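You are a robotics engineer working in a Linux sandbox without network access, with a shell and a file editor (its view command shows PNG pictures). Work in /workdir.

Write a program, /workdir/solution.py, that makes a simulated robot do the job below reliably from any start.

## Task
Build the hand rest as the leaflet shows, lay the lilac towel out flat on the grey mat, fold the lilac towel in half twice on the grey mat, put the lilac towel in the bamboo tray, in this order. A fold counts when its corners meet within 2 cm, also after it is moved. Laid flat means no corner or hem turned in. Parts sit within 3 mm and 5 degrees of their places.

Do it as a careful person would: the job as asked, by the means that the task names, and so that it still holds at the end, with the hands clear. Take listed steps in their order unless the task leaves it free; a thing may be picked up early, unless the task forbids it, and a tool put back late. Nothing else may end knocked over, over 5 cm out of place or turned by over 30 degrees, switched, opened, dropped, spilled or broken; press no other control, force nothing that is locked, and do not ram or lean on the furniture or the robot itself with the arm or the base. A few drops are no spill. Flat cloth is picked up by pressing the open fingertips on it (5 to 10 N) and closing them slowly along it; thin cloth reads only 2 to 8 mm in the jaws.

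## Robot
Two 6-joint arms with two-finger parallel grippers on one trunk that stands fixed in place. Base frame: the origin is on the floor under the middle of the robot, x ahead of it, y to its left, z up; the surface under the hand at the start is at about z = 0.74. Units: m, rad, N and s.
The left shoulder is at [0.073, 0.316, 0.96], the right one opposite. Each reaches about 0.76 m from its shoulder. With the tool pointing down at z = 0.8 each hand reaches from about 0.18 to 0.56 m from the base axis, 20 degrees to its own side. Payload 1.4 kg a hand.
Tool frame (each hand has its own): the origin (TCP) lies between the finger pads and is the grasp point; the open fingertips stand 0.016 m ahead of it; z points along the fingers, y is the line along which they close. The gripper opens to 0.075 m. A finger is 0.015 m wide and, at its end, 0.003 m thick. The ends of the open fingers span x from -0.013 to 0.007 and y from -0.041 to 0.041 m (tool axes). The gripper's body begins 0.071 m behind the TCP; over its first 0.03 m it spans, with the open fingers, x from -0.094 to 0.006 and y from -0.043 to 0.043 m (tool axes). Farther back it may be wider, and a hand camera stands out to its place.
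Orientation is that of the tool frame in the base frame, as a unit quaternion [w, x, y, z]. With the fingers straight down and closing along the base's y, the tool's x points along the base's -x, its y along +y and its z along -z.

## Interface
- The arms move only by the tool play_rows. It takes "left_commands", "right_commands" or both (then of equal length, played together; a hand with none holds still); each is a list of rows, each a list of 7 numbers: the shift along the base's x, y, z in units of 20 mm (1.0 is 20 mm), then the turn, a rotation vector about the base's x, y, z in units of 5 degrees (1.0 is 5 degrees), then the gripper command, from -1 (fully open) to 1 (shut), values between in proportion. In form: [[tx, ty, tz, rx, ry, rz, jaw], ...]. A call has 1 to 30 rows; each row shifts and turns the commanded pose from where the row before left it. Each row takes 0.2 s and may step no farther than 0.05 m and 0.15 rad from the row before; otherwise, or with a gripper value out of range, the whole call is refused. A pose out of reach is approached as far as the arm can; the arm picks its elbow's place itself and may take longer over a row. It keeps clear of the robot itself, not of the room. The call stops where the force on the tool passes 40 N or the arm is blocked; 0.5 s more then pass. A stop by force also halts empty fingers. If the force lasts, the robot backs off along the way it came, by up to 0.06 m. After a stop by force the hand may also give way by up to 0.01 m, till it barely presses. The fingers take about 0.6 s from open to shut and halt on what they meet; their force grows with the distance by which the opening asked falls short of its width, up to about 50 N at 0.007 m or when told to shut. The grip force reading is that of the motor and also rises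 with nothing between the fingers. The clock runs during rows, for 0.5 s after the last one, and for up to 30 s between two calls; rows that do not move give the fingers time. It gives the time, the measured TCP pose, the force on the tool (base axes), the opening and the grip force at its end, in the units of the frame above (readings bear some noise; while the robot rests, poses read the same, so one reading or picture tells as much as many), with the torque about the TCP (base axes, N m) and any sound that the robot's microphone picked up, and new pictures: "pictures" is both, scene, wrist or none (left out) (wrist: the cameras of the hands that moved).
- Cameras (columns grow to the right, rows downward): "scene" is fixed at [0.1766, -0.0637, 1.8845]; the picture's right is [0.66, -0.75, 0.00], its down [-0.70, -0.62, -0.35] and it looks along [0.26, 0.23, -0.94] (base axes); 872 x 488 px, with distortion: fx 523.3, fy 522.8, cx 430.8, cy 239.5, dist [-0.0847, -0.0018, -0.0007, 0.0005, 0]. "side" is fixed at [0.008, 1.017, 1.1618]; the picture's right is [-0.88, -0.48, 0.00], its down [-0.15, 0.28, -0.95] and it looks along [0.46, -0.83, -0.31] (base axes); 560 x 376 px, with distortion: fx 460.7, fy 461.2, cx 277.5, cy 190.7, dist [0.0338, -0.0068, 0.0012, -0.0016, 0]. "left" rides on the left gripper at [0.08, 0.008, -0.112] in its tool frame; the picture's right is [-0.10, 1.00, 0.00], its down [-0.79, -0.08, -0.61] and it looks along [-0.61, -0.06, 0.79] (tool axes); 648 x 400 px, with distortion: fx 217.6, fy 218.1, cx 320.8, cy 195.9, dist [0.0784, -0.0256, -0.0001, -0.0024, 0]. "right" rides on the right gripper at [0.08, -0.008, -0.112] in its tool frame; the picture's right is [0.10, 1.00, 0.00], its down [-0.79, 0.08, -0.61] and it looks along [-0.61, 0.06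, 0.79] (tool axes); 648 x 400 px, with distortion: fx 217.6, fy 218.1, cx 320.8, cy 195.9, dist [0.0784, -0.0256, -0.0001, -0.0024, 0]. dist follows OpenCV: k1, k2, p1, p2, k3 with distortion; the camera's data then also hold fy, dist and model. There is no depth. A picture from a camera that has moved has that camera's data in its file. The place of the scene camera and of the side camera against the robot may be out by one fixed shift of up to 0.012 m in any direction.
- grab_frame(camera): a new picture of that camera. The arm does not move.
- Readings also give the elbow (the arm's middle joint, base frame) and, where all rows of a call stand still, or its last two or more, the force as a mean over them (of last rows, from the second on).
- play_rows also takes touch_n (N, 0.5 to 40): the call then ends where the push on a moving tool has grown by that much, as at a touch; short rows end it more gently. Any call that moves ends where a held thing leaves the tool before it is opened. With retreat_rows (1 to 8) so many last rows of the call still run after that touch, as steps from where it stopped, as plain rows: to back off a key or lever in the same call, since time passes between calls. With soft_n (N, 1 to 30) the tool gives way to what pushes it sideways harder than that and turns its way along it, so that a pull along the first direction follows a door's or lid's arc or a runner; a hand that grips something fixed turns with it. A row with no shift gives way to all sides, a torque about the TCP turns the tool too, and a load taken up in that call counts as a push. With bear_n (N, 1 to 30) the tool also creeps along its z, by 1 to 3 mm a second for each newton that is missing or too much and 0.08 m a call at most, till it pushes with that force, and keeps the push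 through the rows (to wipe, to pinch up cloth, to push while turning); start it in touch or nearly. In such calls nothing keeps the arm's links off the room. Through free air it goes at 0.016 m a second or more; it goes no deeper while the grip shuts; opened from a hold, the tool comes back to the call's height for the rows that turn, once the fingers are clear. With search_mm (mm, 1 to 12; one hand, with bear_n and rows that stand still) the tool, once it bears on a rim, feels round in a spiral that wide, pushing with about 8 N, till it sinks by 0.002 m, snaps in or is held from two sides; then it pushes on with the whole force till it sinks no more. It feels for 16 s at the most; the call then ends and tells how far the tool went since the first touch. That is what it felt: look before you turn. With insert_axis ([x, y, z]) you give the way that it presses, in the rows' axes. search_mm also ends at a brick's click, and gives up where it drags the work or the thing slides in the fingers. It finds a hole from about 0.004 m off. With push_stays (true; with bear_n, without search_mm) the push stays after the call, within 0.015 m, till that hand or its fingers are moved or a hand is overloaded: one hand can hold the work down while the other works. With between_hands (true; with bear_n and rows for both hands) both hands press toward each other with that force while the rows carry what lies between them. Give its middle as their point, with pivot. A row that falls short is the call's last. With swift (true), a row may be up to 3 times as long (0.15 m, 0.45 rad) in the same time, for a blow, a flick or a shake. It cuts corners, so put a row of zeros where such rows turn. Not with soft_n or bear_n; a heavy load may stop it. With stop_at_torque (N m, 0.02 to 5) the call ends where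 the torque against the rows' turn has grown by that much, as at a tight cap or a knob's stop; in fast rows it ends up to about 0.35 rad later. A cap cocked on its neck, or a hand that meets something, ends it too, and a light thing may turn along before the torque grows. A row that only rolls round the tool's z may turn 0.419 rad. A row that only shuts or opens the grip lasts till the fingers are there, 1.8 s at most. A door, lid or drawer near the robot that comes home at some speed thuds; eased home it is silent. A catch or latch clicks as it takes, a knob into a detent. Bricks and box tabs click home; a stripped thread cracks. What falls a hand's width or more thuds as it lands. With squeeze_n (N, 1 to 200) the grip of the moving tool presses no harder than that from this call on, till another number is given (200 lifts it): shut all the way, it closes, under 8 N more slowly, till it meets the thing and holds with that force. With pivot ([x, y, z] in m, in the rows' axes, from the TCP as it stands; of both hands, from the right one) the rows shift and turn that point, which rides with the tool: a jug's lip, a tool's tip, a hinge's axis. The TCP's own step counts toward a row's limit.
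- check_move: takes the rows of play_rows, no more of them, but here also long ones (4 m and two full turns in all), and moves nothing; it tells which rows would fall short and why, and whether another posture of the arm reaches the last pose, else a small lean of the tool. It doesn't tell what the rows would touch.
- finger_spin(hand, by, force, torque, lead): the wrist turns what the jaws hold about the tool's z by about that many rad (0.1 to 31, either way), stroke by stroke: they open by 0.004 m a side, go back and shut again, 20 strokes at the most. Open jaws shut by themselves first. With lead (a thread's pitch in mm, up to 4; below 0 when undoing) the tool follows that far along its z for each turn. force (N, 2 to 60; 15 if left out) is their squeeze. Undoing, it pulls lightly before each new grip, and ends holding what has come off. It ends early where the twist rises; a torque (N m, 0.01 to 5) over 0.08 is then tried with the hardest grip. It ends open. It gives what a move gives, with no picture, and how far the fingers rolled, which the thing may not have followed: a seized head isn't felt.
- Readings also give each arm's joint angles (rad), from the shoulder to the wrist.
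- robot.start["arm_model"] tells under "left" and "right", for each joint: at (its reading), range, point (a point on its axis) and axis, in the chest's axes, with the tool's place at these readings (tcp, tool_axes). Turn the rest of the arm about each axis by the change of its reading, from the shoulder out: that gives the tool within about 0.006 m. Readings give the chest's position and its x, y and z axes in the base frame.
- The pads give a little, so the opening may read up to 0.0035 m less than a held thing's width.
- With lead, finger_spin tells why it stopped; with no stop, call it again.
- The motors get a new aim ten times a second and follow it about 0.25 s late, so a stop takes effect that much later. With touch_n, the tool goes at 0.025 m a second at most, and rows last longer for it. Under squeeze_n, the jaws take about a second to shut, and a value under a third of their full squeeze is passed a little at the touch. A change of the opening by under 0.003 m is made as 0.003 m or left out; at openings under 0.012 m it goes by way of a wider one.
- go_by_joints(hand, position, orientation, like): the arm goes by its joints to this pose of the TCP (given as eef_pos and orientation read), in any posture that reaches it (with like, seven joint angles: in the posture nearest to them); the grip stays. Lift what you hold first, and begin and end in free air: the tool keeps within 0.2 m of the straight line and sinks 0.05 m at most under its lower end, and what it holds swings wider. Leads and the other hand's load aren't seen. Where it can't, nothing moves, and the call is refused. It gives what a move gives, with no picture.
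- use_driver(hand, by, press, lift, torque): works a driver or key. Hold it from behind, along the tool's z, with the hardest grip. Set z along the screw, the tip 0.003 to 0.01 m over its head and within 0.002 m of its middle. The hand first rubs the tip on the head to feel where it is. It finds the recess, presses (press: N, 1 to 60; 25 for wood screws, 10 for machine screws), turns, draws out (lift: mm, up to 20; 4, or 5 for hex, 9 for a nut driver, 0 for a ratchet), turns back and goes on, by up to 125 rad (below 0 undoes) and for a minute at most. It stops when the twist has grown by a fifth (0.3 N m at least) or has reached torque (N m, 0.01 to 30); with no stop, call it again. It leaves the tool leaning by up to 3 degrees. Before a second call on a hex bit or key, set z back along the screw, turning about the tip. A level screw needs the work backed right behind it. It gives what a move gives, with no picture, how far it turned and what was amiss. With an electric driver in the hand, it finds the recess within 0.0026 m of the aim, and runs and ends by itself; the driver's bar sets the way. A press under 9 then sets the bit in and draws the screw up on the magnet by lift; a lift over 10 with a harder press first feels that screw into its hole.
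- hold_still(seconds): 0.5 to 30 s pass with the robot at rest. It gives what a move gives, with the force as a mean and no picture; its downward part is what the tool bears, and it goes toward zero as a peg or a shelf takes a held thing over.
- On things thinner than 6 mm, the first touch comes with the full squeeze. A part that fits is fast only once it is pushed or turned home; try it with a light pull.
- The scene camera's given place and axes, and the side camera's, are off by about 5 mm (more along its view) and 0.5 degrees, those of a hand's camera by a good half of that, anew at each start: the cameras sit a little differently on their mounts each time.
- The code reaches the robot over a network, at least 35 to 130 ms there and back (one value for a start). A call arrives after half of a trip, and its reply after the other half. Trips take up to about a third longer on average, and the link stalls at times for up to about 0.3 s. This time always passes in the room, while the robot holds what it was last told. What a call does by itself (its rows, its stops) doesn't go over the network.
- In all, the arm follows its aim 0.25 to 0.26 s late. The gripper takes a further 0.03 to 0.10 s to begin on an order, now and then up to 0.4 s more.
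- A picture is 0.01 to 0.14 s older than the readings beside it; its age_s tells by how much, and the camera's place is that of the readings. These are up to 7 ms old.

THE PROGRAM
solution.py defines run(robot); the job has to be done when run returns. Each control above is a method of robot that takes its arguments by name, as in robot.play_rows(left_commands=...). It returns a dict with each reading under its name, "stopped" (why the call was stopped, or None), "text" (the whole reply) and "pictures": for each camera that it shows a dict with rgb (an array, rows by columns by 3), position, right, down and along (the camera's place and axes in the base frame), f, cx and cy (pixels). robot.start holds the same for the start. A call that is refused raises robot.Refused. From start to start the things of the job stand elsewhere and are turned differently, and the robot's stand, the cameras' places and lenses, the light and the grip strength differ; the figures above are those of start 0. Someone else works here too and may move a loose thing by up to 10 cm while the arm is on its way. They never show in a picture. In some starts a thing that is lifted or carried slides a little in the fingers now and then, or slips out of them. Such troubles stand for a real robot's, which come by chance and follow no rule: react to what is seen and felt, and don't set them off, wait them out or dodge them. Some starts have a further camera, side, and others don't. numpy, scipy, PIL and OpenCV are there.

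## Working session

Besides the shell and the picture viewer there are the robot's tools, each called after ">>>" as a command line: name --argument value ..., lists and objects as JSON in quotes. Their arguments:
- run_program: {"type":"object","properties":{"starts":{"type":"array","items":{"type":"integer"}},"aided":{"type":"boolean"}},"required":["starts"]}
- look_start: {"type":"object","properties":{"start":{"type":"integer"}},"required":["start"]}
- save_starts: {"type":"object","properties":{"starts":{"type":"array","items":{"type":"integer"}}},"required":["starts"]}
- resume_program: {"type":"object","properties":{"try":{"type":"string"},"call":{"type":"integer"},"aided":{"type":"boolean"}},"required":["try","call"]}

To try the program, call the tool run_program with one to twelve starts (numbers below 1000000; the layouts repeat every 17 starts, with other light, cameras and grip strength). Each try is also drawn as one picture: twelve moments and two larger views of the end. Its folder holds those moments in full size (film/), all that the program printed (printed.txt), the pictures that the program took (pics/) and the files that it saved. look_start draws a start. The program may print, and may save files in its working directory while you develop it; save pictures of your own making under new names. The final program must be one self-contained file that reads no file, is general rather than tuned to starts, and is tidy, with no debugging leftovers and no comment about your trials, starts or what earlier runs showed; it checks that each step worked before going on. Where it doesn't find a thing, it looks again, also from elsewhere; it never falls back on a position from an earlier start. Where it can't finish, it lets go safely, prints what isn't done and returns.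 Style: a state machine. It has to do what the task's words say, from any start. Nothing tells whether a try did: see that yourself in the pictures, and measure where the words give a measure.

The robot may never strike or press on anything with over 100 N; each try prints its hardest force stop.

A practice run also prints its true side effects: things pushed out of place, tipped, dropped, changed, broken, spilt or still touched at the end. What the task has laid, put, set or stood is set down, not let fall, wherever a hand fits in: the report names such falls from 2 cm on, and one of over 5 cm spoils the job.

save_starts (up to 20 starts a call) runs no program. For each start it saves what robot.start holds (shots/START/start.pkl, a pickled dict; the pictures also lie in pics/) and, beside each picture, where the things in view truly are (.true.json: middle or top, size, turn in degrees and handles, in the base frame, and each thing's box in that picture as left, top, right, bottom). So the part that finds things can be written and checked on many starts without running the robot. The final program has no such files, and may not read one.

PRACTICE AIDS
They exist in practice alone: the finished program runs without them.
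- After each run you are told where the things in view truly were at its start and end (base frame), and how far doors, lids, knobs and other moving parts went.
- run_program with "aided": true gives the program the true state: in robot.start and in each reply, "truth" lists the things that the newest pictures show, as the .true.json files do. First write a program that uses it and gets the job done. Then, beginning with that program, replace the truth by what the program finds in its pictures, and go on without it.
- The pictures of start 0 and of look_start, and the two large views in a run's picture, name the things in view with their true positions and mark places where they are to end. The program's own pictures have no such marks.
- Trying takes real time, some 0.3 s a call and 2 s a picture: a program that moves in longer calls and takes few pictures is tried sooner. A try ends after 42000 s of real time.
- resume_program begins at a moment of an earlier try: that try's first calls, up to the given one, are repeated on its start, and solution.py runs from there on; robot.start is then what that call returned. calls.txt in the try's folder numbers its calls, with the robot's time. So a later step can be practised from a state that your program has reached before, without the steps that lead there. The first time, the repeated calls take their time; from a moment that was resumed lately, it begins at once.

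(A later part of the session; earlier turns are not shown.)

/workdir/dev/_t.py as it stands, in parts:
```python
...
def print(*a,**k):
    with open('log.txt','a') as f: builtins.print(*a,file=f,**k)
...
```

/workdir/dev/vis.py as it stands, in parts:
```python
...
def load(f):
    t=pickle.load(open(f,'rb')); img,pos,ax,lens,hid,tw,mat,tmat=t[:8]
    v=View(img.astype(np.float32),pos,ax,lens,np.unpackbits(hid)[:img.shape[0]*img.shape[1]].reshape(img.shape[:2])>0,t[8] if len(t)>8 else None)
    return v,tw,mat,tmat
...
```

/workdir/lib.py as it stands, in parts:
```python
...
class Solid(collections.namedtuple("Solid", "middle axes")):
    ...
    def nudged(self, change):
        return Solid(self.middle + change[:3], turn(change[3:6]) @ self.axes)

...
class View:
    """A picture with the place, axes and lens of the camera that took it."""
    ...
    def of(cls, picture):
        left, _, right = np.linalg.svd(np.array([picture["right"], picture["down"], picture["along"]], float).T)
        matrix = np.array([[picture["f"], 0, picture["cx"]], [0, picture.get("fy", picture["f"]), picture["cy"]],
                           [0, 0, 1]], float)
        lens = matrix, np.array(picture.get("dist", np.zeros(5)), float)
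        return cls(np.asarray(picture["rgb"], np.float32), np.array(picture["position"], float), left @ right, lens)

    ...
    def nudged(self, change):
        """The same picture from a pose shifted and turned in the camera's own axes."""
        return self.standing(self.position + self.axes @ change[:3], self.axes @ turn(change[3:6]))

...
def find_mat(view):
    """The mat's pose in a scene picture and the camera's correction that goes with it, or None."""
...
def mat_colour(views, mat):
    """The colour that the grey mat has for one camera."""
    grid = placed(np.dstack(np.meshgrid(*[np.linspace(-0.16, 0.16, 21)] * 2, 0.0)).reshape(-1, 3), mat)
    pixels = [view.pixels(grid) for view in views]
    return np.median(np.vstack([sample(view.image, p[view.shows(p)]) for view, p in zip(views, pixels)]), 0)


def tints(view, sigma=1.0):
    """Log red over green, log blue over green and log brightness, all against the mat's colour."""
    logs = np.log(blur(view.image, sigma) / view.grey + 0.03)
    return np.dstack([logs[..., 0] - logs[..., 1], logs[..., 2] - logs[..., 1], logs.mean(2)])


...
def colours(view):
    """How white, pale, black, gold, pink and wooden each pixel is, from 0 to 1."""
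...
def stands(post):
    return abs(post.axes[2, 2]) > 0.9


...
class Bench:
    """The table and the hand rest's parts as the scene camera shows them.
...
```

View /workdir/my/a.png

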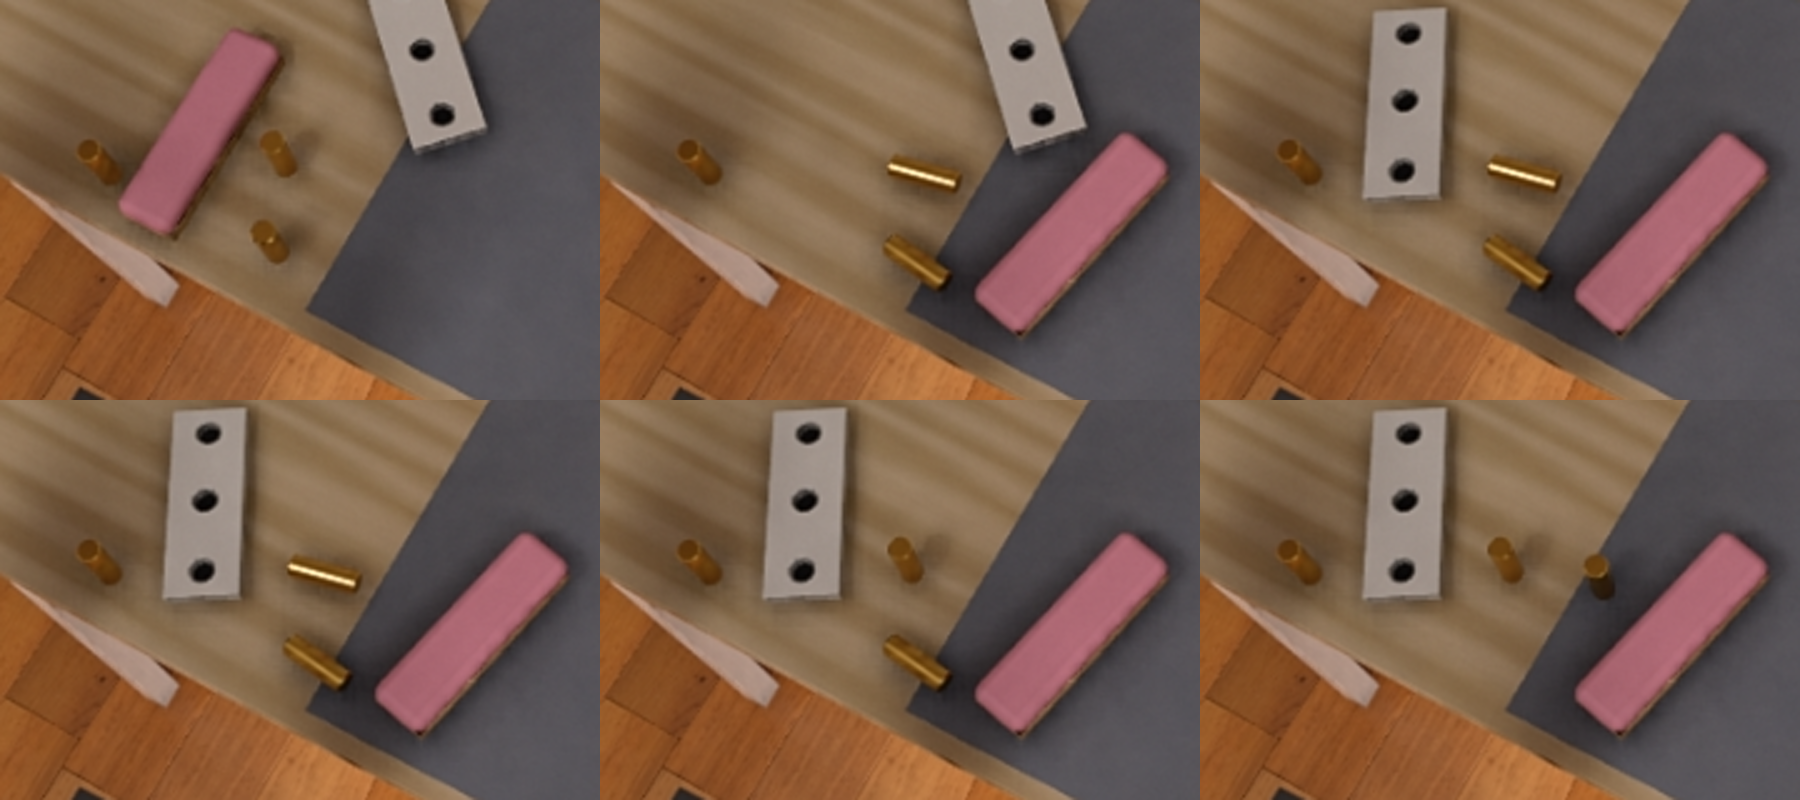

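```bash
cd /workdir && cat dev/t_f.py | head -40; ls dev; cat dev/x.py dev/j.py; cat src/20_camera.py
```

```text
from vis import *
import time
v,P,mat=loadT('/workdir/runs/081_start71/s005_survey_parts_scene.pkl')
S=pickle.load(open(sorted(glob.glob('/workdir/my/state/71_109*.pkl'))[0],'rb'))
class R: start={}
rig=Rig(R); h=rig.left; h.errors=S['rig'][2]['left'][0]; print(h.errors[6:9])
b=Bench(v,mat); print(b.foot.middle,b.foot.yaw)
here=foot_cost(h,b,b.foot); print(here)
for sl in (True,False): print([(round(c,2),s.middle[:2].round(2).tolist()) for c,s in foot_spots(h,b,sl)])
for g in foot_grips():
    t=b.foot.carrying(g.tool)
    if h.reaches(*t): print(g.cost,g.width,h.reaches(*t.raised(0.05)),t.points(hand_shape(g.opening))[:,2].min())
for tilt in np.arange(0,1.2,0.1): print(round(tilt,1),[h.reaches(*tip_pose(b.foot.points(np.array([x,0,0])),tool_axes(azimuth('left',b.foot.middle),tilt))) for x in (-0.09,-0.07,-0.035,0)])
t=time.time(); p=plan_foot(h,b); print(time.time()-t); print(p.cost,p.grip.cost,p.goal.middle,p.goal.yaw,p.lift,tool_yaw(b.foot.carrying(p.grip.tool).axes))
__pycache__
_t.py
a1.py
a2.py
a3.py
b1.py
cal_data.py
cam0.py
crop.py
e1.py
e2.py
e3.py
e4.py
e5.py
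e6.py
ed.py
fit0.py
fit1.py
grip_fit.py
h.py
j.py
k0.py
lint.py
m0.py
mkcal.py
mkset.py
mkval.py
p.py
probe.py
pz.py
s_a.py
s_b.py
s_c.py
s_cu.py
s_f.py
s_g.py
s_h.py
s_i.py
s_k.py
s_k2.py
s_o.py
s_p.py
s_r.py
s_s.py
s_t.py
s_y.py
sheet.py
sv.sh
t.py
t_1.py
t_a.py
t_b.py
t_bench.py
t_c.py
t_cal.py
t_cal2.py
t_cal3.py
t_cal4.py
t_col.py
t_cu.py
t_cu2.py
t_d.py
t_dim.py
t_dim2.py
t_e.py
t_f.py
t_ff.py
t_g.py
t_h.py
t_hp.py
t_k.py
t_l.py
t_m.py
t_n.py
t_o.py
t_p.py
t_p1.py
t_plan.py
t_q.py
t_q2.py
t_r.py
t_tw.py
t_u.py
t_v.py
t_w.py
t_x.py
t_y.py
t_z.py
t_zz.py
truth.py
vis.py
x.py
x_apex.py
zoom.py
DevJob.KEEP=('check_tray',)
DevJob.STOP=staticmethod(lambda n:n=='survey_towel')
import os, pickle, time, glob, copy, traceback, builtins
np.set_printoptions(precision=3, suppress=True, linewidth=200)
def print(*a,**k):
    with open('log.txt','a') as f: builtins.print(*a,file=f,**k)
START=int(os.getcwd().split('start')[-1].split('_')[0]) if 'start' in os.getcwd() else -1
class Spy:
    def __init__(s,robot): s.r=robot; s.start=robot.start; s.Refused=robot.Refused; s.n=0; s.truth={}; s.t=0; s.note(robot.start); s.last=None
    def note(s,rep):
        tr=rep.get('truth') or []
        for t in tr:
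            if t['name']!='gold post': s.truth[t['name']]=t
        s.truth['posts']=[t for t in tr if t['name']=='gold post']
        s.t=rep.get('time',s.t)
    def __getattr__(s,k):
        def f(**kw):
            rep=getattr(s.r,k)(**kw); s.n+=1; s.note(rep)
            open('texts.txt','a').write(f"--- {s.n} {k} { {a:(len(b) if a.endswith('commands') else b) for a,b in kw.items()} }\n{rep.get('text','')[:1500]}\n")
            if 'out of reach' in rep.get('text',''): print('   !!',s.n,[l[:170] for l in rep['text'].split('\n') if 'out of reach' in l])
            if rep.get('stopped') and 'touch_n' not in kw: print('   !stop',s.n,rep['stopped'][:150])
            return rep
        return f
def fmt(x):
    if isinstance(x,Plan): return f'plan(from {fmt(x.thing)} to {fmt(x.goal)} lift {x.lift} cost {x.grip.cost:.2f} w {x.grip.width})'
    if isinstance(x,Solid): return f"<{' '.join('%.1f'%v for v in x.middle*1000)} | {' '.join('%.1f'%v for v in np.degrees(turn_between(np.eye(3),x.axes)))}>"
    if isinstance(x,np.ndarray): return '('+' '.join('%.0f'%v for v in x.ravel()*1000)+')'
    return f'{x:.3g}' if isinstance(x,float) else str(x)
class DevJob(Job):
    STOP=None; noting=False; KEEP=('first_fold','second_fold','put_away','check_tray','straighten_fold','check_folds')
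    def __init__(s,robot):
        s.spy=Spy(robot); Job.__init__(s,s.spy); rig=s.rig; s.k=0; s.t0=time.time(); s.tmat=None
        rig.note=s.note; rig.log=s.log; globals()['LOG']=s.log; s.first=None; s.tag='x'
        scene=rig.scene
        def sc():
            v=scene(); s.keep(s.tag,'scene',v); return v
        rig.scene=sc
        for h in rig.hands.values():
            def lk(h=h,look=h.look):
                v=look()
                if s.tag in s.KEEP and not s.noting: s.keep(s.tag,h.side,v)
                return v
            h.look=lk
        if 'grey mat' in s.spy.truth: s.tmat=np.r_[s.spy.truth['grey mat']['top'],0]
        t=robot.start['time']
        if t>1:
            fs=glob.glob(f'/workdir/my/state/{START}_*.pkl'); q=np.r_[robot.start['left_joint angles'],robot.start['right_joint angles']]
            f=min(fs,key=lambda f:abs(float(f.split('_')[-1][:-4])-t)); S=pickle.load(open(f,'rb')); print('resumed',f,t)
            s.first=S.pop('state'); s.spy.n=S.pop('n'); rig.scene_change,rig.greys,c=S.pop('rig'); s.__dict__.update(S); s.uncalibrated=[]
            s.tray=s.tray and Solid(*s.tray)
            if s.flat: d=s.flat; s.flat=Outline.__new__(Outline); s.flat.__dict__.update(d)
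            if s.bench:
                b=s.bench; s.bench=B=Bench.__new__(Bench); B.foot=b['foot'] and Solid(*b['foot']); B.cushion=b['cushion'] and Solid(*b['cushion']); B.filled=b['filled']; B.posts=[]
            for a in SIDES: rig.hands[a].errors,rig.hands[a].mount,rig.hands[a].opening=c[a]
    def log(s,*a): print(f'[{s.spy.n}]',*map(fmt,a))
    def mine(s,p): return placed(np.array(p)-s.tmat[:3],s.mat)
    def keep(s,tag,c,v):
        s.k+=1; n=f's{s.k:03d}_{tag}_{c}'; cv2.imwrite(n+'.png',v.image[:,:,::-1].astype(np.uint8))
        pickle.dump((v.image.astype(np.uint8),v.position,v.axes,v.lens,np.packbits(v.hidden),s.spy.truth.get('lilac towel'),s.mat,s.tmat,v.grey,dict(s.spy.truth)),open(n+'.pkl','wb'))
    def note(s,tag,*more):
        hs=[h for h in s.rig.hands.values() if h.opening==0 or h in more]
        if s.tmat is not None:
            s.noting=True
            for h in hs: s.keep(tag,h.side,h.look())
            s.noting=False
        print(f'[{s.spy.n}]',tag,f's{s.k}',*[f"{h.side[0]} p={fmt(h.fingertips)} w={h.width*1000:.1f}" for h in hs]); s.truth(False)
    def truth(s,parts=True):
        T=s.spy.truth
        if s.tmat is None or s.mat is None: return
        if s.done and 'lilac towel' in T:
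            t=T['lilac towel']; c=s.mine(t['own_corners'])
            print('     T open',t['lies_open'],*map(fmt,c),'gaps',[int(1000*norm((a-b)[:2])) for i,a in enumerate(c[:3]) for b in c[i+1:]] if s.folds or s.tag=='first_fold' else '')
        else:
            m=lambda t:fmt(s.mine(t['centre']))
            print('     T',*[f"{n[-7:]}{m(T[n])}y{T[n]['yaw']:.0f}t{T[n]['tilt']}" for n in ('hand rest foot','wrist cushion') if n in T],*[f"{m(t)}t{t['tilt']}" for t in T['posts']])
    def step(s,state):
        if s.first: state=getattr(s,s.first); s.first=None
        s.tag=name=state.__name__
        if name.startswith('survey'):
            b=s.bench and dict(foot=s.bench.foot and tuple(s.bench.foot),cushion=s.bench.cushion and tuple(s.bench.cushion),filled=s.bench.filled)
            rig=s.rig; S=dict(state=name,n=s.spy.n,rig=(rig.scene_change,rig.greys,{a:(h.errors,h.mount,h.opening) for a,h in rig.hands.items()}),bench=b,
                   **{k:getattr(s,k) for k in 'mat tmat folds done cushion_pressed overhang'.split()},flat=s.flat and s.flat.__dict__,tray=s.tray and tuple(s.tray))
            pickle.dump(S,open(f'/workdir/my/state/{START}_{s.spy.t:.1f}.pkl','wb'))
        print(f'== {name} call {s.spy.n} t={s.spy.t} real={time.time()-s.t0:.0f}')
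        try: nxt=state()
        except (Trouble,s.spy.Refused):
            s.note('trouble'); raise
        except Exception:
            print('CRASH',traceback.format_exc()); return None
        if name.startswith('survey'): print(f'   s{s.k}',f'area {s.towel.area/TOWEL**2:.2f}' if s.towel else (s.bench.filled,[int(stands(p)) for p in s.bench.posts])); s.truth()
        if nxt is None: print('END',s.tries['first_fold'])
        if nxt and s.STOP and s.STOP(nxt.__name__): return None
        return nxt
def run(robot):
    DevJob(robot).run()
def variant():
    n=0
    while True:
        try: os.mkdir(f'/workdir/my/var/{n}'); return n
        except FileExistsError: n+=1
# ---------------------------------------------------------------------------------------------
# Pictures
# ---------------------------------------------------------------------------------------------

class View:
    """A picture with the place, axes and lens of the camera that took it."""

    def __init__(self, image, position, axes, lens, hidden=None, grey=None):
        self.image, self.position, self.axes, self.lens, self.grey = image, position, axes, lens, grey
        self.hidden = np.zeros(image.shape[:2], bool) if hidden is None else hidden

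    @classmethod
    def of(cls, picture):
        left, _, right = np.linalg.svd(np.array([picture["right"], picture["down"], picture["along"]], float).T)
        matrix = np.array([[picture["f"], 0, picture["cx"]], [0, picture.get("fy", picture["f"]), picture["cy"]],
                           [0, 0, 1]], float)
        lens = matrix, np.array(picture.get("dist", np.zeros(5)), float)
        return cls(np.asarray(picture["rgb"], np.float32), np.array(picture["position"], float), left @ right, lens)

    def standing(self, position, axes):
        return View(self.image, position, axes, self.lens, self.hidden, self.grey)

    def nudged(self, change):
        """The same picture from a pose shifted and turned in the camera's own axes."""
        return self.standing(self.position + self.axes @ change[:3], self.axes @ turn(change[3:6]))

    def pixels(self, points):
        local = (np.asarray(points, float) - self.position) @ self.axes
        depth = np.maximum(local[..., 2], 1e-3)
        x, y = local[..., 0] / depth, local[..., 1] / depth
        matrix, (k1, k2, p1, p2, k3) = self.lens
        r2 = np.minimum(x * x + y * y, 3.0)
        gain = 1 + r2 * (k1 + r2 * (k2 + r2 * k3))
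        u = x * gain + 2 * p1 * x * y + p2 * (r2 + 2 * np.minimum(x * x, 3.0))
        v = y * gain + 2 * p2 * x * y + p1 * (r2 + 2 * np.minimum(y * y, 3.0))
        return np.stack([u * matrix[0, 0] + matrix[0, 2], v * matrix[1, 1] + matrix[1, 2]], -1)

    def rays(self, pixels):
        flat = cv2.undistortPointsIter(np.asarray(pixels, float).reshape(-1, 1, 2), *self.lens, None, None,
                                       (3, 30, 1e-6)).reshape(-1, 2)
        return unit(np.c_[flat, np.ones(len(flat))] @ self.axes.T)

    def on_level(self, pixels, z):
        rays = self.rays(pixels)
        return self.position + rays * ((z - self.position[2]) / np.minimum(rays[:, 2], -1e-3))[:, None]

    def shows(self, pixels, border=2):
        """Which of the pixels lie in the picture and not behind the robot."""
        height, width = self.hidden.shape
        u, v = pixels[..., 0], pixels[..., 1]
        inside = (u >= border) & (u <= width - 1 - border) & (v >= border) & (v <= height - 1 - border)
        return inside & ~self.hidden[np.clip(v, 0, height - 1).astype(int), np.clip(u, 0, width - 1).astype(int)]


def sample(image, pixels):
    """The image's values at these (column, row) places."""
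    if image.ndim == 3:
        return np.stack([sample(image[..., c], pixels) for c in range(image.shape[2])], -1)
    return ndimage.map_coordinates(image, [pixels[..., 1], pixels[..., 0]], order=1, mode="nearest")


def blur(image, sigma):
    return cv2.GaussianBlur(np.asarray(image, np.float32), (0, 0), sigma)


def disc(radius):
    size = 2 * int(round(radius)) + 1
    return cv2.getStructuringElement(cv2.MORPH_ELLIPSE, (size, size))


def grown(mask, radius):
    """The mask widened, or for a negative radius narrowed, by so many cells."""
    change = cv2.dilate if radius > 0 else cv2.erode
    return change(mask.astype(np.uint8), disc(abs(radius))) > 0


def largest(mask):
    """The mask's largest connected patch."""
    labels, count = ndimage.label(mask)
    return labels == 1 + np.bincount(labels.ravel())[1:].argmax() if count else mask


def outline_in(view, points, outward, along):
    """The pixels of an outline's points and its outward normals there."""
    pixels = view.pixels(points)
    tangent = unit(view.pixels(points + 1e-4 * along) - pixels)
    normals = np.stack([tangent[..., 1], -tangent[..., 0]], -1)
    out = view.pixels(points + 1e-4 * outward) - pixels
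    return pixels, normals * np.where((normals * out).sum(-1) < 0, -1.0, 1.0)[..., None]


def steepest_rise(signal, pixels, normals, reach):
    """Where along each normal the signal rises most steeply, and by how much a pixel."""
    steps = np.arange(-reach - 1.5, reach + 1.6, 0.5)
    profile = sample(signal, pixels[:, None] + normals[:, None] * steps[:, None])
    slope = (profile[:, 4:] - profile[:, :-4]) / 2
    best = 1 + np.argmax(slope[:, 1:-1], 1)
    before, peak, after = (slope[np.arange(len(slope)), best + k] for k in (-1, 0, 1))
    is_peak = (peak >= before) & (peak >= after)
    shift = steps[best + 2] + 0.25 * np.clip((before - after) / np.minimum(before - 2 * peak + after, -1e-9), -1, 1)
    return pixels + normals * shift[:, None], np.where(is_peak, peak, 0.0)


def fit_outlines(outlines, guess, spread, reaches, least_rise):
    """Fits parameters so that a model's outlines fall on rising edges.

    outlines(parameters) lists (view, signal, points, outward, along) for each part of the outline.
    Gives the parameters and the share of the visible outline that lies on an edge."""
    guess, spread = np.asarray(guess, float), np.asarray(spread, float)
    change, share = np.zeros(len(guess)), 0.0
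    for reach in reaches:
        found, shown = [], 0
        for view, signal, points, outward, along in outlines(guess + change * spread):
            pixels, normals = outline_in(view, points, outward, along)
            edges, rise = steepest_rise(signal, pixels, normals, reach)
            seen = view.shows(pixels)
            shown += seen.sum()
            keep = seen & view.shows(edges) & (rise > least_rise)
            found.append((keep, edges[keep], normals[keep]))

        def misses(x):
            return np.concatenate([((part[0].pixels(part[2][keep]) - edges) * normals).sum(1)
                                   for part, (keep, edges, normals) in zip(outlines(guess + x * spread), found)])

        change = robust_step(misses, change, max(0.4, reach / 5), 0.7)
        share = np.sum(np.abs(misses(change)) < 1.2) / max(shown, 20)
    return guess + change * spread, share


def robust_step(misses, start, scale, pull):
    """Parameters near the start that take up the misses; strays weigh little, and all are pulled toward zero."""
    base, step = misses(start), np.zeros(len(start))
    slopes = np.array([misses(start + nudge) - base for nudge in 1e-3 * np.eye(len(start))]).T / 1e-3
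    for _ in range(20):
        weighted = slopes.T / (1 + ((base + slopes @ step) / scale) ** 2)
        step = -np.linalg.solve(weighted @ slopes + pull ** 2 * np.eye(len(start)), weighted @ base + pull ** 2 * start)
    return start + step
```

```bash
cd /workdir && cat dev/vis.py; cat dev/t_bench.py; ls shots | tr '\n' ' '; cat runs/087_start100/pics/053_scene.json; sed -n 1,263p src/30_rig.py
```

```text
import sys; sys.path.insert(0,'/workdir')
from lib import *
import pickle,glob,os
np.set_printoptions(precision=3,suppress=True,linewidth=200)
def load(f):
    t=pickle.load(open(f,'rb')); img,pos,ax,lens,hid,tw,mat,tmat=t[:8]
    v=View(img.astype(np.float32),pos,ax,lens,np.unpackbits(hid)[:img.shape[0]*img.shape[1]].reshape(img.shape[:2])>0,t[8] if len(t)>8 else None)
    return v,tw,mat,tmat
def show(v,ch,o,W,z=0.745,marks=(),tag=''):
    d,sh=ch.drawn(v,z); d[~sh]*=0.4; k=W/max(ch.shape)
    g=np.log(0.45)/np.log(d.mean()/255); im=cv2.resize((255*(d/255)**min(g,1)).astype(np.uint8)[:,:,::-1].transpose(1,0,2)[::-1,::-1].copy(),None,fx=k,fy=k)
    P=lambda p:tuple(int(round(x)) for x in ((np.array(ch.shape)-0.5-ch.cells(p)[::-1])*k-0.5))
    if o:
        for p in o.points[::2]: cv2.circle(im,P(p),0,(0,255,255),1)
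        for c in o.corners():
            cv2.line(im,P(c.tip),P(c.tip+0.02*c.inward),(0,0,255),1); cv2.putText(im,f'{c.score*100:.0f}',P(c.tip-0.012*c.inward),0,0.45,(0,0,255),1)
    for p in marks: cv2.circle(im,P(p),4,(0,255,0),1)
    out=np.zeros((W,W,3),np.uint8); out[:im.shape[0],:im.shape[1]]=im[:W,:W]; cv2.putText(out,tag,(3,14),0,0.45,(0,255,0),1); return out
def sheet(ims,cols):
    while len(ims)%cols: ims.append(ims[0]*0)
    cv2.imwrite('/workdir/my/a.png',np.vstack([np.hstack(ims[i:i+cols]) for i in range(0,len(ims),cols)]))
def loadT(f):
    v,tw,mat,tmat=load(f); T=pickle.load(open(f,'rb'))[9]; mine=lambda p:placed(np.array(p)-tmat[:3],mat)
    P={n:Solid.level(mine(T[n]['centre']),np.radians(T[n]['yaw'])+mat[3]) for n in ('hand rest foot','wrist cushion') if n in T}
    P['posts']=[Solid.level(mine(t['centre'])) for t in T['posts'] if t['tilt']<20]; P['lying']=[mine(t['centre']) for t in T['posts'] if t['tilt']>=20]
    return v,P,mat
def overlay(v,pts,centre,half,W,tag=''):
    k=W/(2*half); c=np.array(centre).round(); M=np.array([[k,0,-k*(c[0]-half)],[0,k,-k*(c[1]-half)]])
    im=cv2.warpAffine(v.image[:,:,::-1],M,(W,W),flags=cv2.INTER_CUBIC).clip(0,255); g=np.log(0.45)/np.log(max(im.mean(),20)/255); im=(255*(im/255)**min(g,1)).astype(np.uint8)
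    for p in pts:
        px=v.pixels(p)
        for q in px[v.shows(px)]: cv2.circle(im,tuple((M@np.r_[q,1]*16).round().astype(int).tolist()),14,(255,0,0),-1,cv2.LINE_AA,4)
    im=np.ascontiguousarray(im[::-1,::-1]); cv2.putText(im,tag,(3,14),0,0.45,(0,255,0),1); return im
from vis import *
import time
n=0;bad=0
for f in sorted(sum([glob.glob(f'/workdir/runs/{r}_start*/s*_b_scene.pkl') for r in sys.argv[1:]],[])):
    v,P,mat=loadT(f); b=Bench(v,mat); n+=1
    ft=P.get('hand rest foot'); posts=[p.middle for p in P['posts']]+P['lying']; msg=[]
    if b.foot is None or b.cushion is None: msg.append('missing')
    else:
        if ft and norm(b.foot.middle-ft.middle)>0.006: msg.append(f'foot {(b.foot.middle-ft.middle)*1000}')
        c=P.get('wrist cushion')
        if c and norm(b.cushion.middle-c.middle)>0.006: msg.append(f'cush {(b.cushion.middle-c.middle)*1000}')
        tf=[any(norm(seated_post(b.foot,h).middle-p)<0.008 for p in posts) for h in HOLES]
        if tf!=b.filled: msg.append(f'filled {b.filled} truly {tf}')
        if len(b.posts)+sum(b.filled)!=3: msg.append('count')
        for p in b.posts:
            e=min(norm(p.middle-q) for q in posts)
            if e>0.009: msg.append(f'post {e*1000:.0f} {stands(p)}')
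    if msg: bad+=1; print(f[14:],msg)
print(bad,n)
0 1 10 11 12 13 14 15 16 2 3 4 5 6 7 8 9 {"position": [0.1685, 0.0356, 1.8392], "right": [0.4558, -0.8901, 0.0], "down": [-0.8278, -0.4239, -0.3676], "along": [0.3272, 0.1676, -0.93], "f": 505.3, "cx": 430.8, "cy": 239.5, "fy": 504.8, "dist": [-0.0847, -0.0018, -0.0007, 0.0005, 0], "model": "radial", "age_s": 0.126}# ---------------------------------------------------------------------------------------------
# The arms
# ---------------------------------------------------------------------------------------------

# Edges of the open left gripper as its camera sees them (tool frame, mm), clockwise in the picture.
GRIPPER_EDGES = 1e-3 * np.array([
    [-35.0, -61.9, -62.1, 6.4, -62.4, -61.8], [6.4, -60.1, -51.0, 6.2, -45.5, -15.3],
    [6.0, -44.3, -10.6, 5.9, -40.8, 9.2], [-10.5, -37.6, 9.4, -58.4, -37.5, -60.5],
    [-1.8, -17.8, -70.3, -1.8, -0.5, -70.3], [6.1, 7.3, -64.0, 6.1, 24.1, -63.9],
    [-42.8, 37.6, -37.8, -10.7, 37.5, 13.2], [5.8, 40.7, 7.7, 5.7, 44.2, -11.2],
    [5.8, 45.7, -15.8, 5.6, 58.8, -46.7], [6.3, 61.9, -68.9, -24.8, 62.4, -68.6]]).reshape(-1, 2, 3)
# Corners of a finger from its pad outward, and of the gripper's body (tool frame).
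FINGER = 1e-3 * np.array([[6, 0, 16], [-10, 0, 16], [6, 3, 16], [-10, 3, 16], [6, 24, -51], [6, 25, -69],
                          [6, 0, -69], [-70, 0, -69], [-70, 25, -69]])
GRIPPER_BODY = 1e-3 * np.array(list(itertools.product((7, -94), (-45, 45), (-63, -105, -160))))
# The box round the gripper that the robot keeps clear of its own stand.
GRIPPER_HULL = 1e-3 * np.array(list(itertools.product((7, -70), (-63, 63), (16, -70))))

# How far an arm may be from its readings: joint zeros, base shift, base tilt, two link lengths, sag.
ARM_SPREAD = np.r_[np.radians([0.8, 1.5, 1.5, 2.5, 1.5, 2.5]), 0.015, 0.015, 0.004, np.radians([0.8, 1.0]),
                   0.0025, 0.0025, np.radians([0.02, 0.04, 0.15, 0.2])]
SAG = np.radians([0.0, 0.03, 0.04, 0.5, 0.7, 0.0])
MOUNT_SPREAD = np.array([0.003, 0.003, 0.006, 0.005, 0.005, 0.005])


@functools.cache
def hand_shape(opening):
    """Points on the outside of the fingers, the gripper's body and the camera (tool frame)."""
    fingers = [[x, side * (opening / 2 + out * (0.003 + 0.022 * up)), TIP - 0.085 * up]
               for up in np.linspace(0, 1, 7) for x in np.linspace(-0.011 - 0.058 * up, 0.007, 2 + round(4 * up))
               for side in (-1, 1) for out in (0, 1)]
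    rail = itertools.product(np.linspace(-0.094, 0.006, 6), np.linspace(-0.065, 0.065, 7), [-0.071])
    body = itertools.product((-0.094, -0.044, 0.006), np.linspace(-0.05, 0.05, 5), (-0.1, -0.13, -0.16))
    camera = itertools.product((0.065, 0.098), (-0.02, 0.02), (-0.1, -0.125))
    return np.vstack([fingers, list(rail), list(body), list(camera)])


def tip_pose(point, axes):
    """The tool pose that has the fingertips at the point."""
    return Solid(point - TIP * axes[:, 2], axes)


def read_pose(reply, side):
    w, x, y, z = reply[side + "_orientation"]
    return np.array(reply[side + "_eef_pos"], float), Rotation.from_quat([x, y, z, w]).as_matrix()


class Posture:
    """A tool pose as the motors read it; tells where things on the hand truly are."""

    def __init__(self, side, position, axes):
        self.side = side
        self.q = inverse(side, position, axes)[0]
        self.load = gravity_torques(side, self.q)
        self.read = forward(side, self.q)

    def truly(self, errors, position, axes):
        q = self.q + errors[:6] + self.load * (SAG + np.r_[0.0, errors[13:17], 0.0])
        points, _, tool = arm_frames(self.side, q)
        tcp = points[5] + tool @ WRIST_TO_TCP + errors[11:13] @ unit(np.diff(points[1:4], axis=0))
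        tilt = turn([errors[9], errors[10], 0.0])
        tcp = SHOULDER[self.side] + errors[6:9] + tilt @ (tcp - SHOULDER[self.side])
        change = tilt @ tool @ self.read[1].T
        return tcp + change @ (position - self.read[0]), change @ axes


class Hand:
    """One arm: its calibration and its latest readings, as true poses."""

    def __init__(self, rig, side):
        self.rig, self.side = rig, side
        self.errors = np.zeros(len(ARM_SPREAD))
        self.mount = np.zeros(6)
        self.opening = OPEN
        self.failed_grips = []

    def true_pose(self, position, axes):
        return Posture(self.side, position, axes).truly(self.errors, position, axes)

    def read_for(self, position, axes):
        """The reading at which the tool truly has this pose."""
        guess = position, axes
        for _ in range(3):
            there = self.true_pose(*guess)
            guess = guess[0] + position - there[0], axes @ there[1].T @ guess[1]
        return guess

    @property
    def pose(self):
        return Solid(*self.true_pose(*read_pose(self.rig.reply, self.side)))

    @property
    def position(self):
        return self.pose[0]

    @property
    def axes(self):
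        return self.pose[1]

    @property
    def fingertips(self):
        position, axes = self.pose
        return position + TIP * axes[:, 2]

    @property
    def width(self):
        return float(self.rig.reply[self.side + "_width"])

    @property
    def holds(self):
        return self.opening == 0.0 and self.width > 0.0001

    def reaches(self, position, axes, margin=0.1, room=0.0):
        """Whether the arm gets to this pose within its joints' ranges and clear of the robot's own stand."""
        position = position - self.errors[6:9]
        q, span = inverse(self.side, position, axes)
        q -= self.errors[:6]
        if span > 0.502 or np.any(q < JOINT_LOW + margin) or np.any(q > JOINT_HIGH - margin):
            return False
        hull, points = position + GRIPPER_HULL @ axes.T, position + hand_shape(0.05) @ axes.T
        in_stand = np.all(np.c_[hull[:, 0], np.abs(hull[:, 1]), hull[:, 2]] < STAND + room, axis=1)
        return not in_stand.any() and np.linalg.norm((points - SHOULDER[self.side])[:, :2], axis=1).min() > 0.08

    def leant(self, tips, axes, tilt):
        """The tool pose with the fingertips at a point, leant outward from these axes."""
        return tip_pose(tips, turn(-tilt * bearing(azimuth(self.side, tips) + np.pi / 2)) @ axes)

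    def least_tilt(self, tips, axes):
        """How far the fingers must point outward (or inward, below zero) from these axes to reach the point."""
        return next((tilt for tilt in sorted(np.arange(-0.45, 1.3, 0.025), key=abs)
                     if self.reaches(*self.leant(tips, axes, tilt), room=0.014)), np.inf)

    def route(self, points, orientations):
        """Poses with the fingertips at the points, each leant outward as far as it and its neighbours need."""
        tilts = np.array([self.least_tilt(*step) for step in zip(points, orientations)])
        if np.inf in tilts:
            raise Trouble("the way is out of the %s hand's reach" % self.side)
        tilts = np.where(tilts < -0.01, tilts, ndimage.maximum_filter1d(tilts, 3))
        return [self.leant(*step) for step in zip(points, orientations, tilts)]

    def corrected(self, view, reply):
        """A picture of this hand's camera with its true pose, and with the gripper blanked out."""
        position, axes = read_pose(reply, self.side)
        view = view.nudged(self.mount)
        hidden = np.zeros(view.hidden.shape, np.uint8)
        finger = FINGER + reply[self.side + "_width"] / 2 * Y
        for part in (finger, finger * [1, -1, 1], GRIPPER_BODY):
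            pixels = np.clip(view.pixels(position + part @ axes.T), -2000, 2000)
            cv2.fillConvexPoly(hidden, cv2.convexHull(pixels.round().astype(np.int32)), 1)
        view = view.standing(*Posture(self.side, position, axes).truly(self.errors, view.position, view.axes))
        view.hidden = grown(hidden, 3)
        return view

    def look(self):
        return self.corrected(self.rig.grab(self.side), self.rig.reply)

    def move(self, position, axes=None, **options):
        """Goes there in a straight line."""
        return self.rig.follow({self.side: [(position, self.axes if axes is None else axes)]}, **options)

    def settle(self, position, axes, within=0.0008):
        """Goes there and takes up what the soft joints leave over."""
        for _ in range(4):
            stopped = self.move(position, axes, speed=0.12, rest=1)
            if stopped or norm(self.position - position) < within:
                return stopped
        return None

    def over(self, position, axes):
        """The way up from a pose to where the hand clears everything, drawn in as far as the arm's reach asks."""
        way = [(position, axes)]
        for z in np.linspace(position[2], TRAVEL_Z, 4)[1:] if position[2] < TRAVEL_Z - 0.01 else []:
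            position = at_height(position, z)
            while not self.reaches(position, axes, 0.05) and norm((position - SHOULDER[self.side])[:2]) > 0.36:
                position = position - 0.005 * bearing(azimuth(self.side, position))
            way.append((position, axes))
        return way

    def way_to(self, position, axes):
        """Up, across and down to the pose."""
        up, down = self.over(*self.pose), self.over(position, axes)[::-1]
        return up[1:] + self.swing(*down[0], up[-1]) + down[1:]

    def travel(self, position, axes):
        if self.rig.follow({self.side: self.way_to(position, axes)}):
            raise Trouble("the %s hand was stopped on its way" % self.side)

    def swing(self, position, axes, start=None):
        """The way there that turns each joint evenly."""
        start, end = inverse(self.side, *(start or self.pose))[0], inverse(self.side, position, axes)[0]
        count = 1 + int(np.abs(end - start).max() / 0.25)
        return [forward(self.side, start + (end - start) * k / count) for k in range(1, count)] + [(position, axes)]

    def grip(self, opening, rows=1, **options):
        """Takes the jaws to this opening over so many rows."""
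        steps = np.linspace(max(self.opening, self.width) if opening < self.opening else self.width, opening, rows + 1)
        self.opening = opening
        return self.rig.play({self.side: [row_for(0 * X, 0 * X, w) for w in steps[1:]]}, **options)


def row_for(shift, spin, opening):
    """One row of play_rows from a shift (m), a rotation vector (rad) and the jaws' opening (m)."""
    return np.r_[shift / 0.02, spin / np.radians(5), np.clip(1 - 2 * opening / OPEN, -1, 1)].tolist()


class Rig:
    """The robot, moved and seen through its calibration."""

    def __init__(self, robot):
        self.robot, self.reply = robot, robot.start
        self.hands = {side: Hand(self, side) for side in SIDES}
        self.left, self.right = self.hands["left"], self.hands["right"]
        self.scene_change = np.zeros(6)
        self.greys = {}

    def grab(self, camera):
        view = View.of(self.robot.grab_frame(camera=camera)["pictures"][camera])
        view.grey = self.greys.get(camera)
        return view

    def scene(self):
        return self.grab("scene").nudged(self.scene_change)

    def play(self, rows, **options):
        """Plays rows for one hand or both; gives the reason if that stopped early."""
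        count = len(next(iter(rows.values())))
        size = int(np.ceil(count / np.ceil(count / 30)))
        for first in range(0, count, size):
            part = {side + "_commands": some[first:first + size] for side, some in rows.items()}
            self.reply = self.robot.play_rows(**part, **options)
            if self.reply["stopped"]:
                return self.reply["stopped"]
            if "out of reach" in self.reply["text"]:
                return "out of reach"
        return None

    def follow(self, routes, speed=0.22, rest=0, **options):
        """Moves the hands together through their lists of poses, then rests for some rows."""
        legs = max(len(route) for route in routes.values())
        now = {side: read_pose(self.reply, side) for side in routes}
        rows = {side: [] for side in routes}
        for leg in range(legs):
            steps = {}
            for side, route in routes.items():
                goal = self.hands[side].read_for(*route[min(leg, len(route) - 1)])
                steps[side] = goal[0] - now[side][0], turn_between(now[side][1], goal[1])
                now[side] = goal
            count = 1 + int(max(max(norm(shift) / (0.2 * speed), norm(spin) / 0.14) for shift, spin in steps.values()))
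            for side, (shift, spin) in steps.items():
                rows[side] += [row_for(shift / count, spin / count, self.hands[side].opening)] * count
        for side in routes:
            rows[side] += [row_for(0 * X, 0 * X, self.hands[side].opening)] * rest
        return self.play(rows, **options)

    def park(self, *hands):
        """Swings the hands up and out to their sides, clear of the table and of the scene camera's view."""
        for _ in range(3):
            places = {hand: (PARK * [1, SIGN[hand.side], 1], tool_axes(1.3 * SIGN[hand.side]))
                      for hand in hands or self.hands.values()}
            routes = {hand.side: hand.way_to(*place) for hand, place in places.items()
                      if norm(hand.position - place[0]) > 0.04}
            if not routes or not self.follow(routes):
                return
```

```bash
cd /workdir && cat > dev/t_un.py <<'E'
from vis import *
import json
from PIL import Image
def pic(run,n,cam='scene'):
    d=json.load(open(f'/workdir/runs/{run}/pics/{n}_{cam}.json')); d['rgb']=np.array(Image.open(f'/workdir/runs/{run}/pics/{n}_{cam}.png').convert('RGB'))
    return View.of(d)
def setup(run):
    v=pic(run,'003'); mat,ch=find_mat(v); g=mat_colour([v.nudged(ch)],mat)
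    def get(n):
        v=pic(run,n); v.grey=g; return v.nudged(ch)
    return mat,get
if __name__=='__main__':
    mat,get=setup('087_start100'); print(mat)
    for n in ['053','076','097','123','148','153']:
        v=get(n); b=Bench(v,mat); print(n,b.foot.middle,b.cushion.middle,b.filled,[(p.middle[:2],stands(p)) for p in b.posts])
    v=get('053'); c=colours(v)
    t=tints(v,0.8)
    im=np.hstack([v.image[190:350,210:450,::-1],np.dstack([c['gold'][190:350,210:450]*255]*3),np.dstack([c['wood'][190:350,210:450]*255]*3)])
    v=get('148'); c=colours(v)
    im2=np.hstack([v.image[190:350,210:450,::-1],np.dstack([c['gold'][190:350,210:450]*255]*3),np.dstack([c['wood'][190:350,210:450]*255]*3)])
    cv2.imwrite('/workdir/my/a.png',cv2.resize(np.vstack([im,im2]).astype(np.uint8),None,fx=2.5,fy=2.5))
E
cd dev && python3 t_un.py; ls ../runs/*/s*_survey_parts_scene.pkl | wc -l
```

```text
[0.496 0.159 0.741 0.001]
053 [0.561 0.377 0.749] [0.393 0.515 0.76 ] [False, False, False] [(array([0.325, 0.587]), np.False_), (array([0.406, 0.437]), np.False_), (array([0.34 , 0.416]), np.False_)]
076 [0.561 0.377 0.749] [0.42  0.249 0.76 ] [False, False, False] [(array([0.337, 0.359]), np.False_), (array([0.325, 0.587]), np.False_), (array([0.412, 0.395]), np.False_)]
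097 [0.423 0.532 0.749] [0.42  0.249 0.76 ] [False, False, False] [(array([0.337, 0.359]), np.False_), (array([0.328, 0.596]), np.False_), (array([0.412, 0.395]), np.False_)]
123 [0.423 0.532 0.749] [0.42  0.249 0.76 ] [False, False, False] [(array([0.337, 0.359]), np.False_), (array([0.325, 0.587]), np.False_), (array([0.412, 0.41 ]), np.False_)]
148 [0.423 0.532 0.749] [0.42  0.249 0.76 ] [False, False, False] [(array([0.325, 0.587]), np.False_), (array([0.412, 0.413]), np.False_), (array([0.565, 0.845]), np.True_)]
153 [0.423 0.532 0.749] [0.42  0.249 0.76 ] [False, False, False] [(array([0.325, 0.587]), np.False_), (array([0.412, 0.413]), np.False_), (array([0.31 , 0.815]), np.False_)]
826
```

View /workdir/my/a.png

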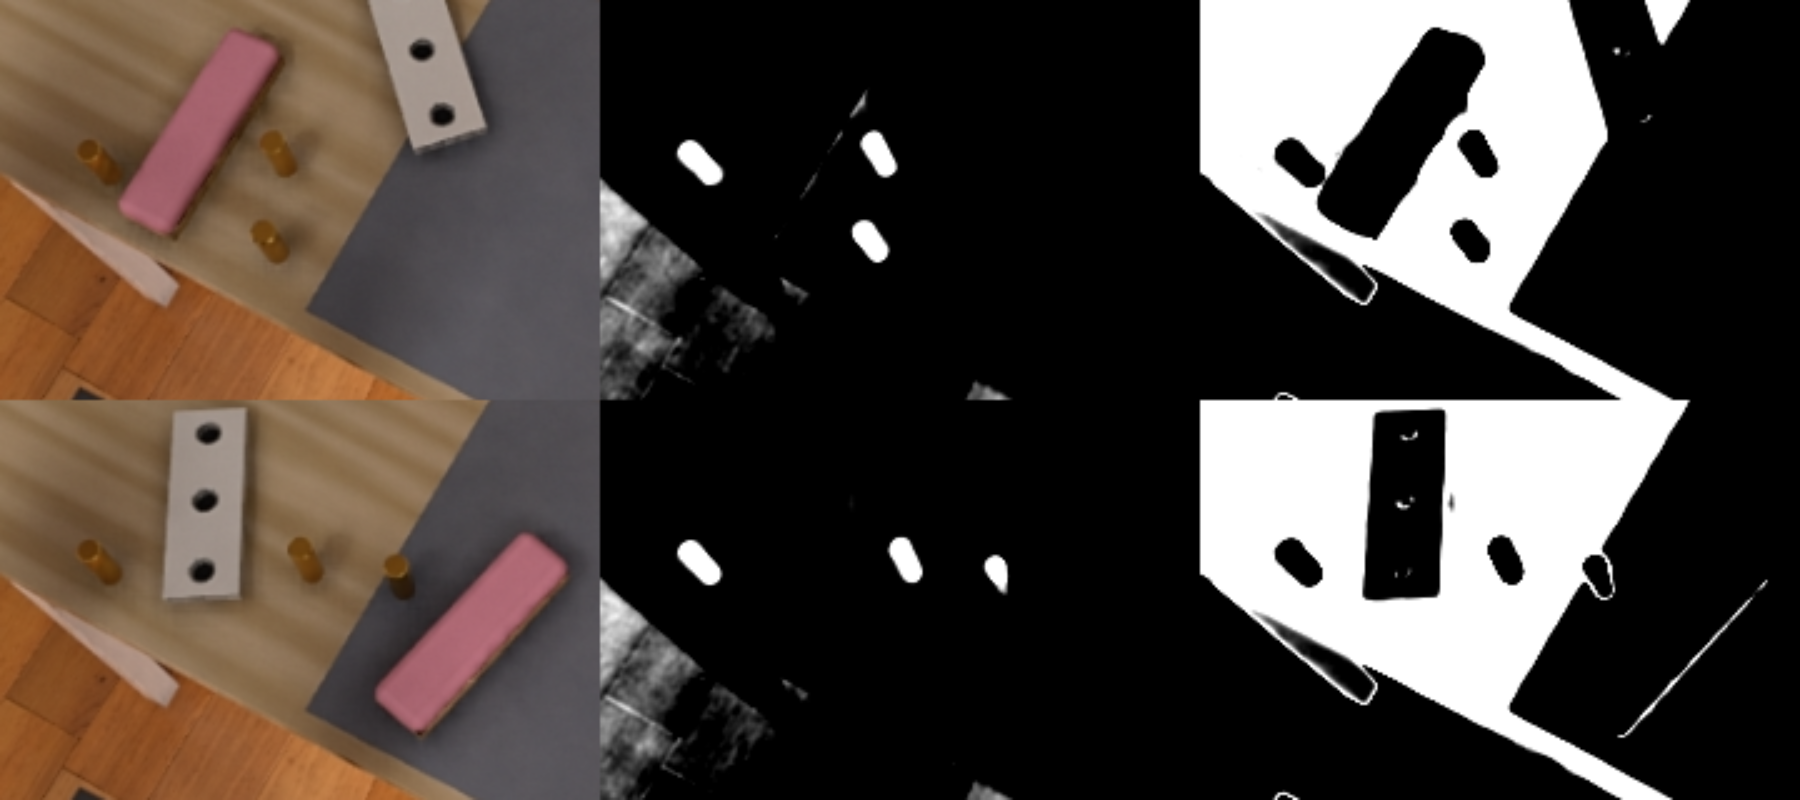

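```bash
cd /workdir && cat src/00_head.py | sed -n 10,47p; sed -n '/^class Chart/,/^def find_mat/p' src/*.py | head -70; nproc
```

```text
from scipy import ndimage
from scipy.spatial.transform import Rotation

# Sizes of the things (m).
TABLE_Z = 0.740
MAT_Z = 0.741
MAT_SIZE = (0.400, 0.380)
TOWEL = 0.292
CLOTH_Z = 0.745
FOOT = np.array([0.190, 0.070, 0.018])
HOLES = np.array([[-0.07, 0.0, 0.009], [0.0, 0.0, 0.009], [0.07, 0.0, 0.009]])
HOLE_RADIUS, HOLE_DEPTH = 0.0115, 0.0105
POST = np.array([0.022, 0.022, 0.065])
POST_RADIUS, POST_LENGTH, POST_BEVEL = 0.0102, 0.065, 0.0003
CUSHION, SOCKET_DEPTH = np.array([0.204, 0.056, 0.040]), 0.011
PAD, PAD_ROUNDING = np.array([0.2035, 0.057, 0.022]), 0.0098
REST_HEIGHT = FOOT[2] - HOLE_DEPTH + POST_LENGTH - SOCKET_DEPTH + CUSHION[2]
TRAY, TRAY_WALL, TRAY_Z = np.array([0.210, 0.210, 0.024]), 0.005, 0.745

# The robot (m, rad).
SIDES = ("left", "right")
SIGN = {"left": 1.0, "right": -1.0}
SHOULDER = {side: np.array([0.06, 0.3 * SIGN[side], 0.96]) for side in SIDES}
SHOULDER_OFFSET, UPPER_ARM, FOREARM, FOREARM_BEND, WRIST = 0.02, 0.264, 0.2523, 0.2402, 0.0741
WRIST_TO_TCP = np.array([0.0442, 0.0, 0.1662])
JOINT_LOW = np.array([-2.5, -1.53, 0.04, -1.535, -1.53, -2.055])
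JOINT_HIGH = np.array([2.5, 2.05, 2.83, 1.535, 1.53, 2.055])
STAND = np.array([0.174, 0.46, 0.87])
PARK = np.array([0.13, 0.58, 0.98])
TRAVEL_Z = 0.90
OPEN = 0.075
TIP = 0.016
X, Y, UP = np.eye(3)
BOX_CORNERS = np.array(list(itertools.product((-0.5, 0.5), repeat=3)))


class Trouble(Exception):
    """A step did not work out."""
class Chart:
    """A level patch of the base frame as a grid of cells; columns run along x, rows along y."""

    def __init__(self, low, high, cell):
        self.low, self.cell = np.array(low[:2], float), cell
        columns, rows = np.ceil((np.array(high[:2]) - self.low) / cell).astype(int)
        self.shape = rows, columns
        self.points = self.low + cell * np.stack(np.meshgrid(np.arange(columns), np.arange(rows)), -1)

    @classmethod
    def around(cls, middle, half, cell):
        return cls(np.asarray(middle)[:2] - half, np.asarray(middle)[:2] + half, cell)

    def cells(self, points):
        return (np.asarray(points)[..., :2] - self.low) / self.cell

    def place(self, cells):
        return self.low + self.cell * np.asarray(cells, float)

    def under(self, points):
        """The cells within the convex hull of the points."""
        hull = cv2.convexHull(self.cells(points).round().astype(np.int32))
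        return cv2.fillConvexPoly(np.zeros(self.shape, np.uint8), hull, 1) > 0

    def drawn(self, view, z, image=None):
        """The picture laid onto this patch at height z, and which cells it shows."""
        pixels = view.pixels(np.dstack([self.points, np.full(self.shape, z)])).astype(np.float32)
        image = view.image if image is None else image.astype(np.float32)
        drawn = cv2.remap(image, pixels[..., 0], pixels[..., 1], cv2.INTER_LINEAR, borderMode=cv2.BORDER_REPLICATE)
        return drawn, view.shows(pixels)

    def best_rectangle(self, signal, size, band, yaws):
        """Where the signal is highest just inside such a rectangle against just outside: score, place, yaw."""
        reach = int(norm(size[:2]) / 2 / self.cell + band / self.cell) + 2
        grid = self.cell * np.stack(np.meshgrid(*[np.arange(-reach, reach + 1)] * 2), -1)
        best = -np.inf, None, None
        for yaw in yaws:
            beyond = (np.abs(grid @ turn(yaw * UP)[:2, :2]) - np.array(size[:2]) / 2).max(-1)
            inner, outer = (beyond < 0) & (beyond > -band), (beyond > 0) & (beyond < band)
            kernel = (inner / inner.sum() - outer / outer.sum()).astype(np.float32)
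            score = cv2.filter2D(signal.astype(np.float32), -1, kernel, borderType=cv2.BORDER_REPLICATE)
            cell = np.unravel_index(np.argmax(score), score.shape)
            best = max(best, (float(score[cell]), self.points[cell], float(yaw)), key=lambda found: found[0])
        return best


def warmth(image):
    return (image[..., 0] - image[..., 2]) / (image[..., 0] + image[..., 2] + 10)


def mat_signal(view):
    """Rises from the grey mat to the wooden table."""
    image = blur(view.image, 1.0)
    return (image[..., 0] - image[..., 2]) / np.median(image[~view.hidden])


def flat_outline(size, pose, step):
    """Points, outward normals and tangents of a level rectangle."""
    points, outward = rectangle(size, step)
    outward = outward @ turn(pose[3] * UP).T
    return placed(points, pose), outward, np.cross(UP, outward)


def find_mat(view):
2
```

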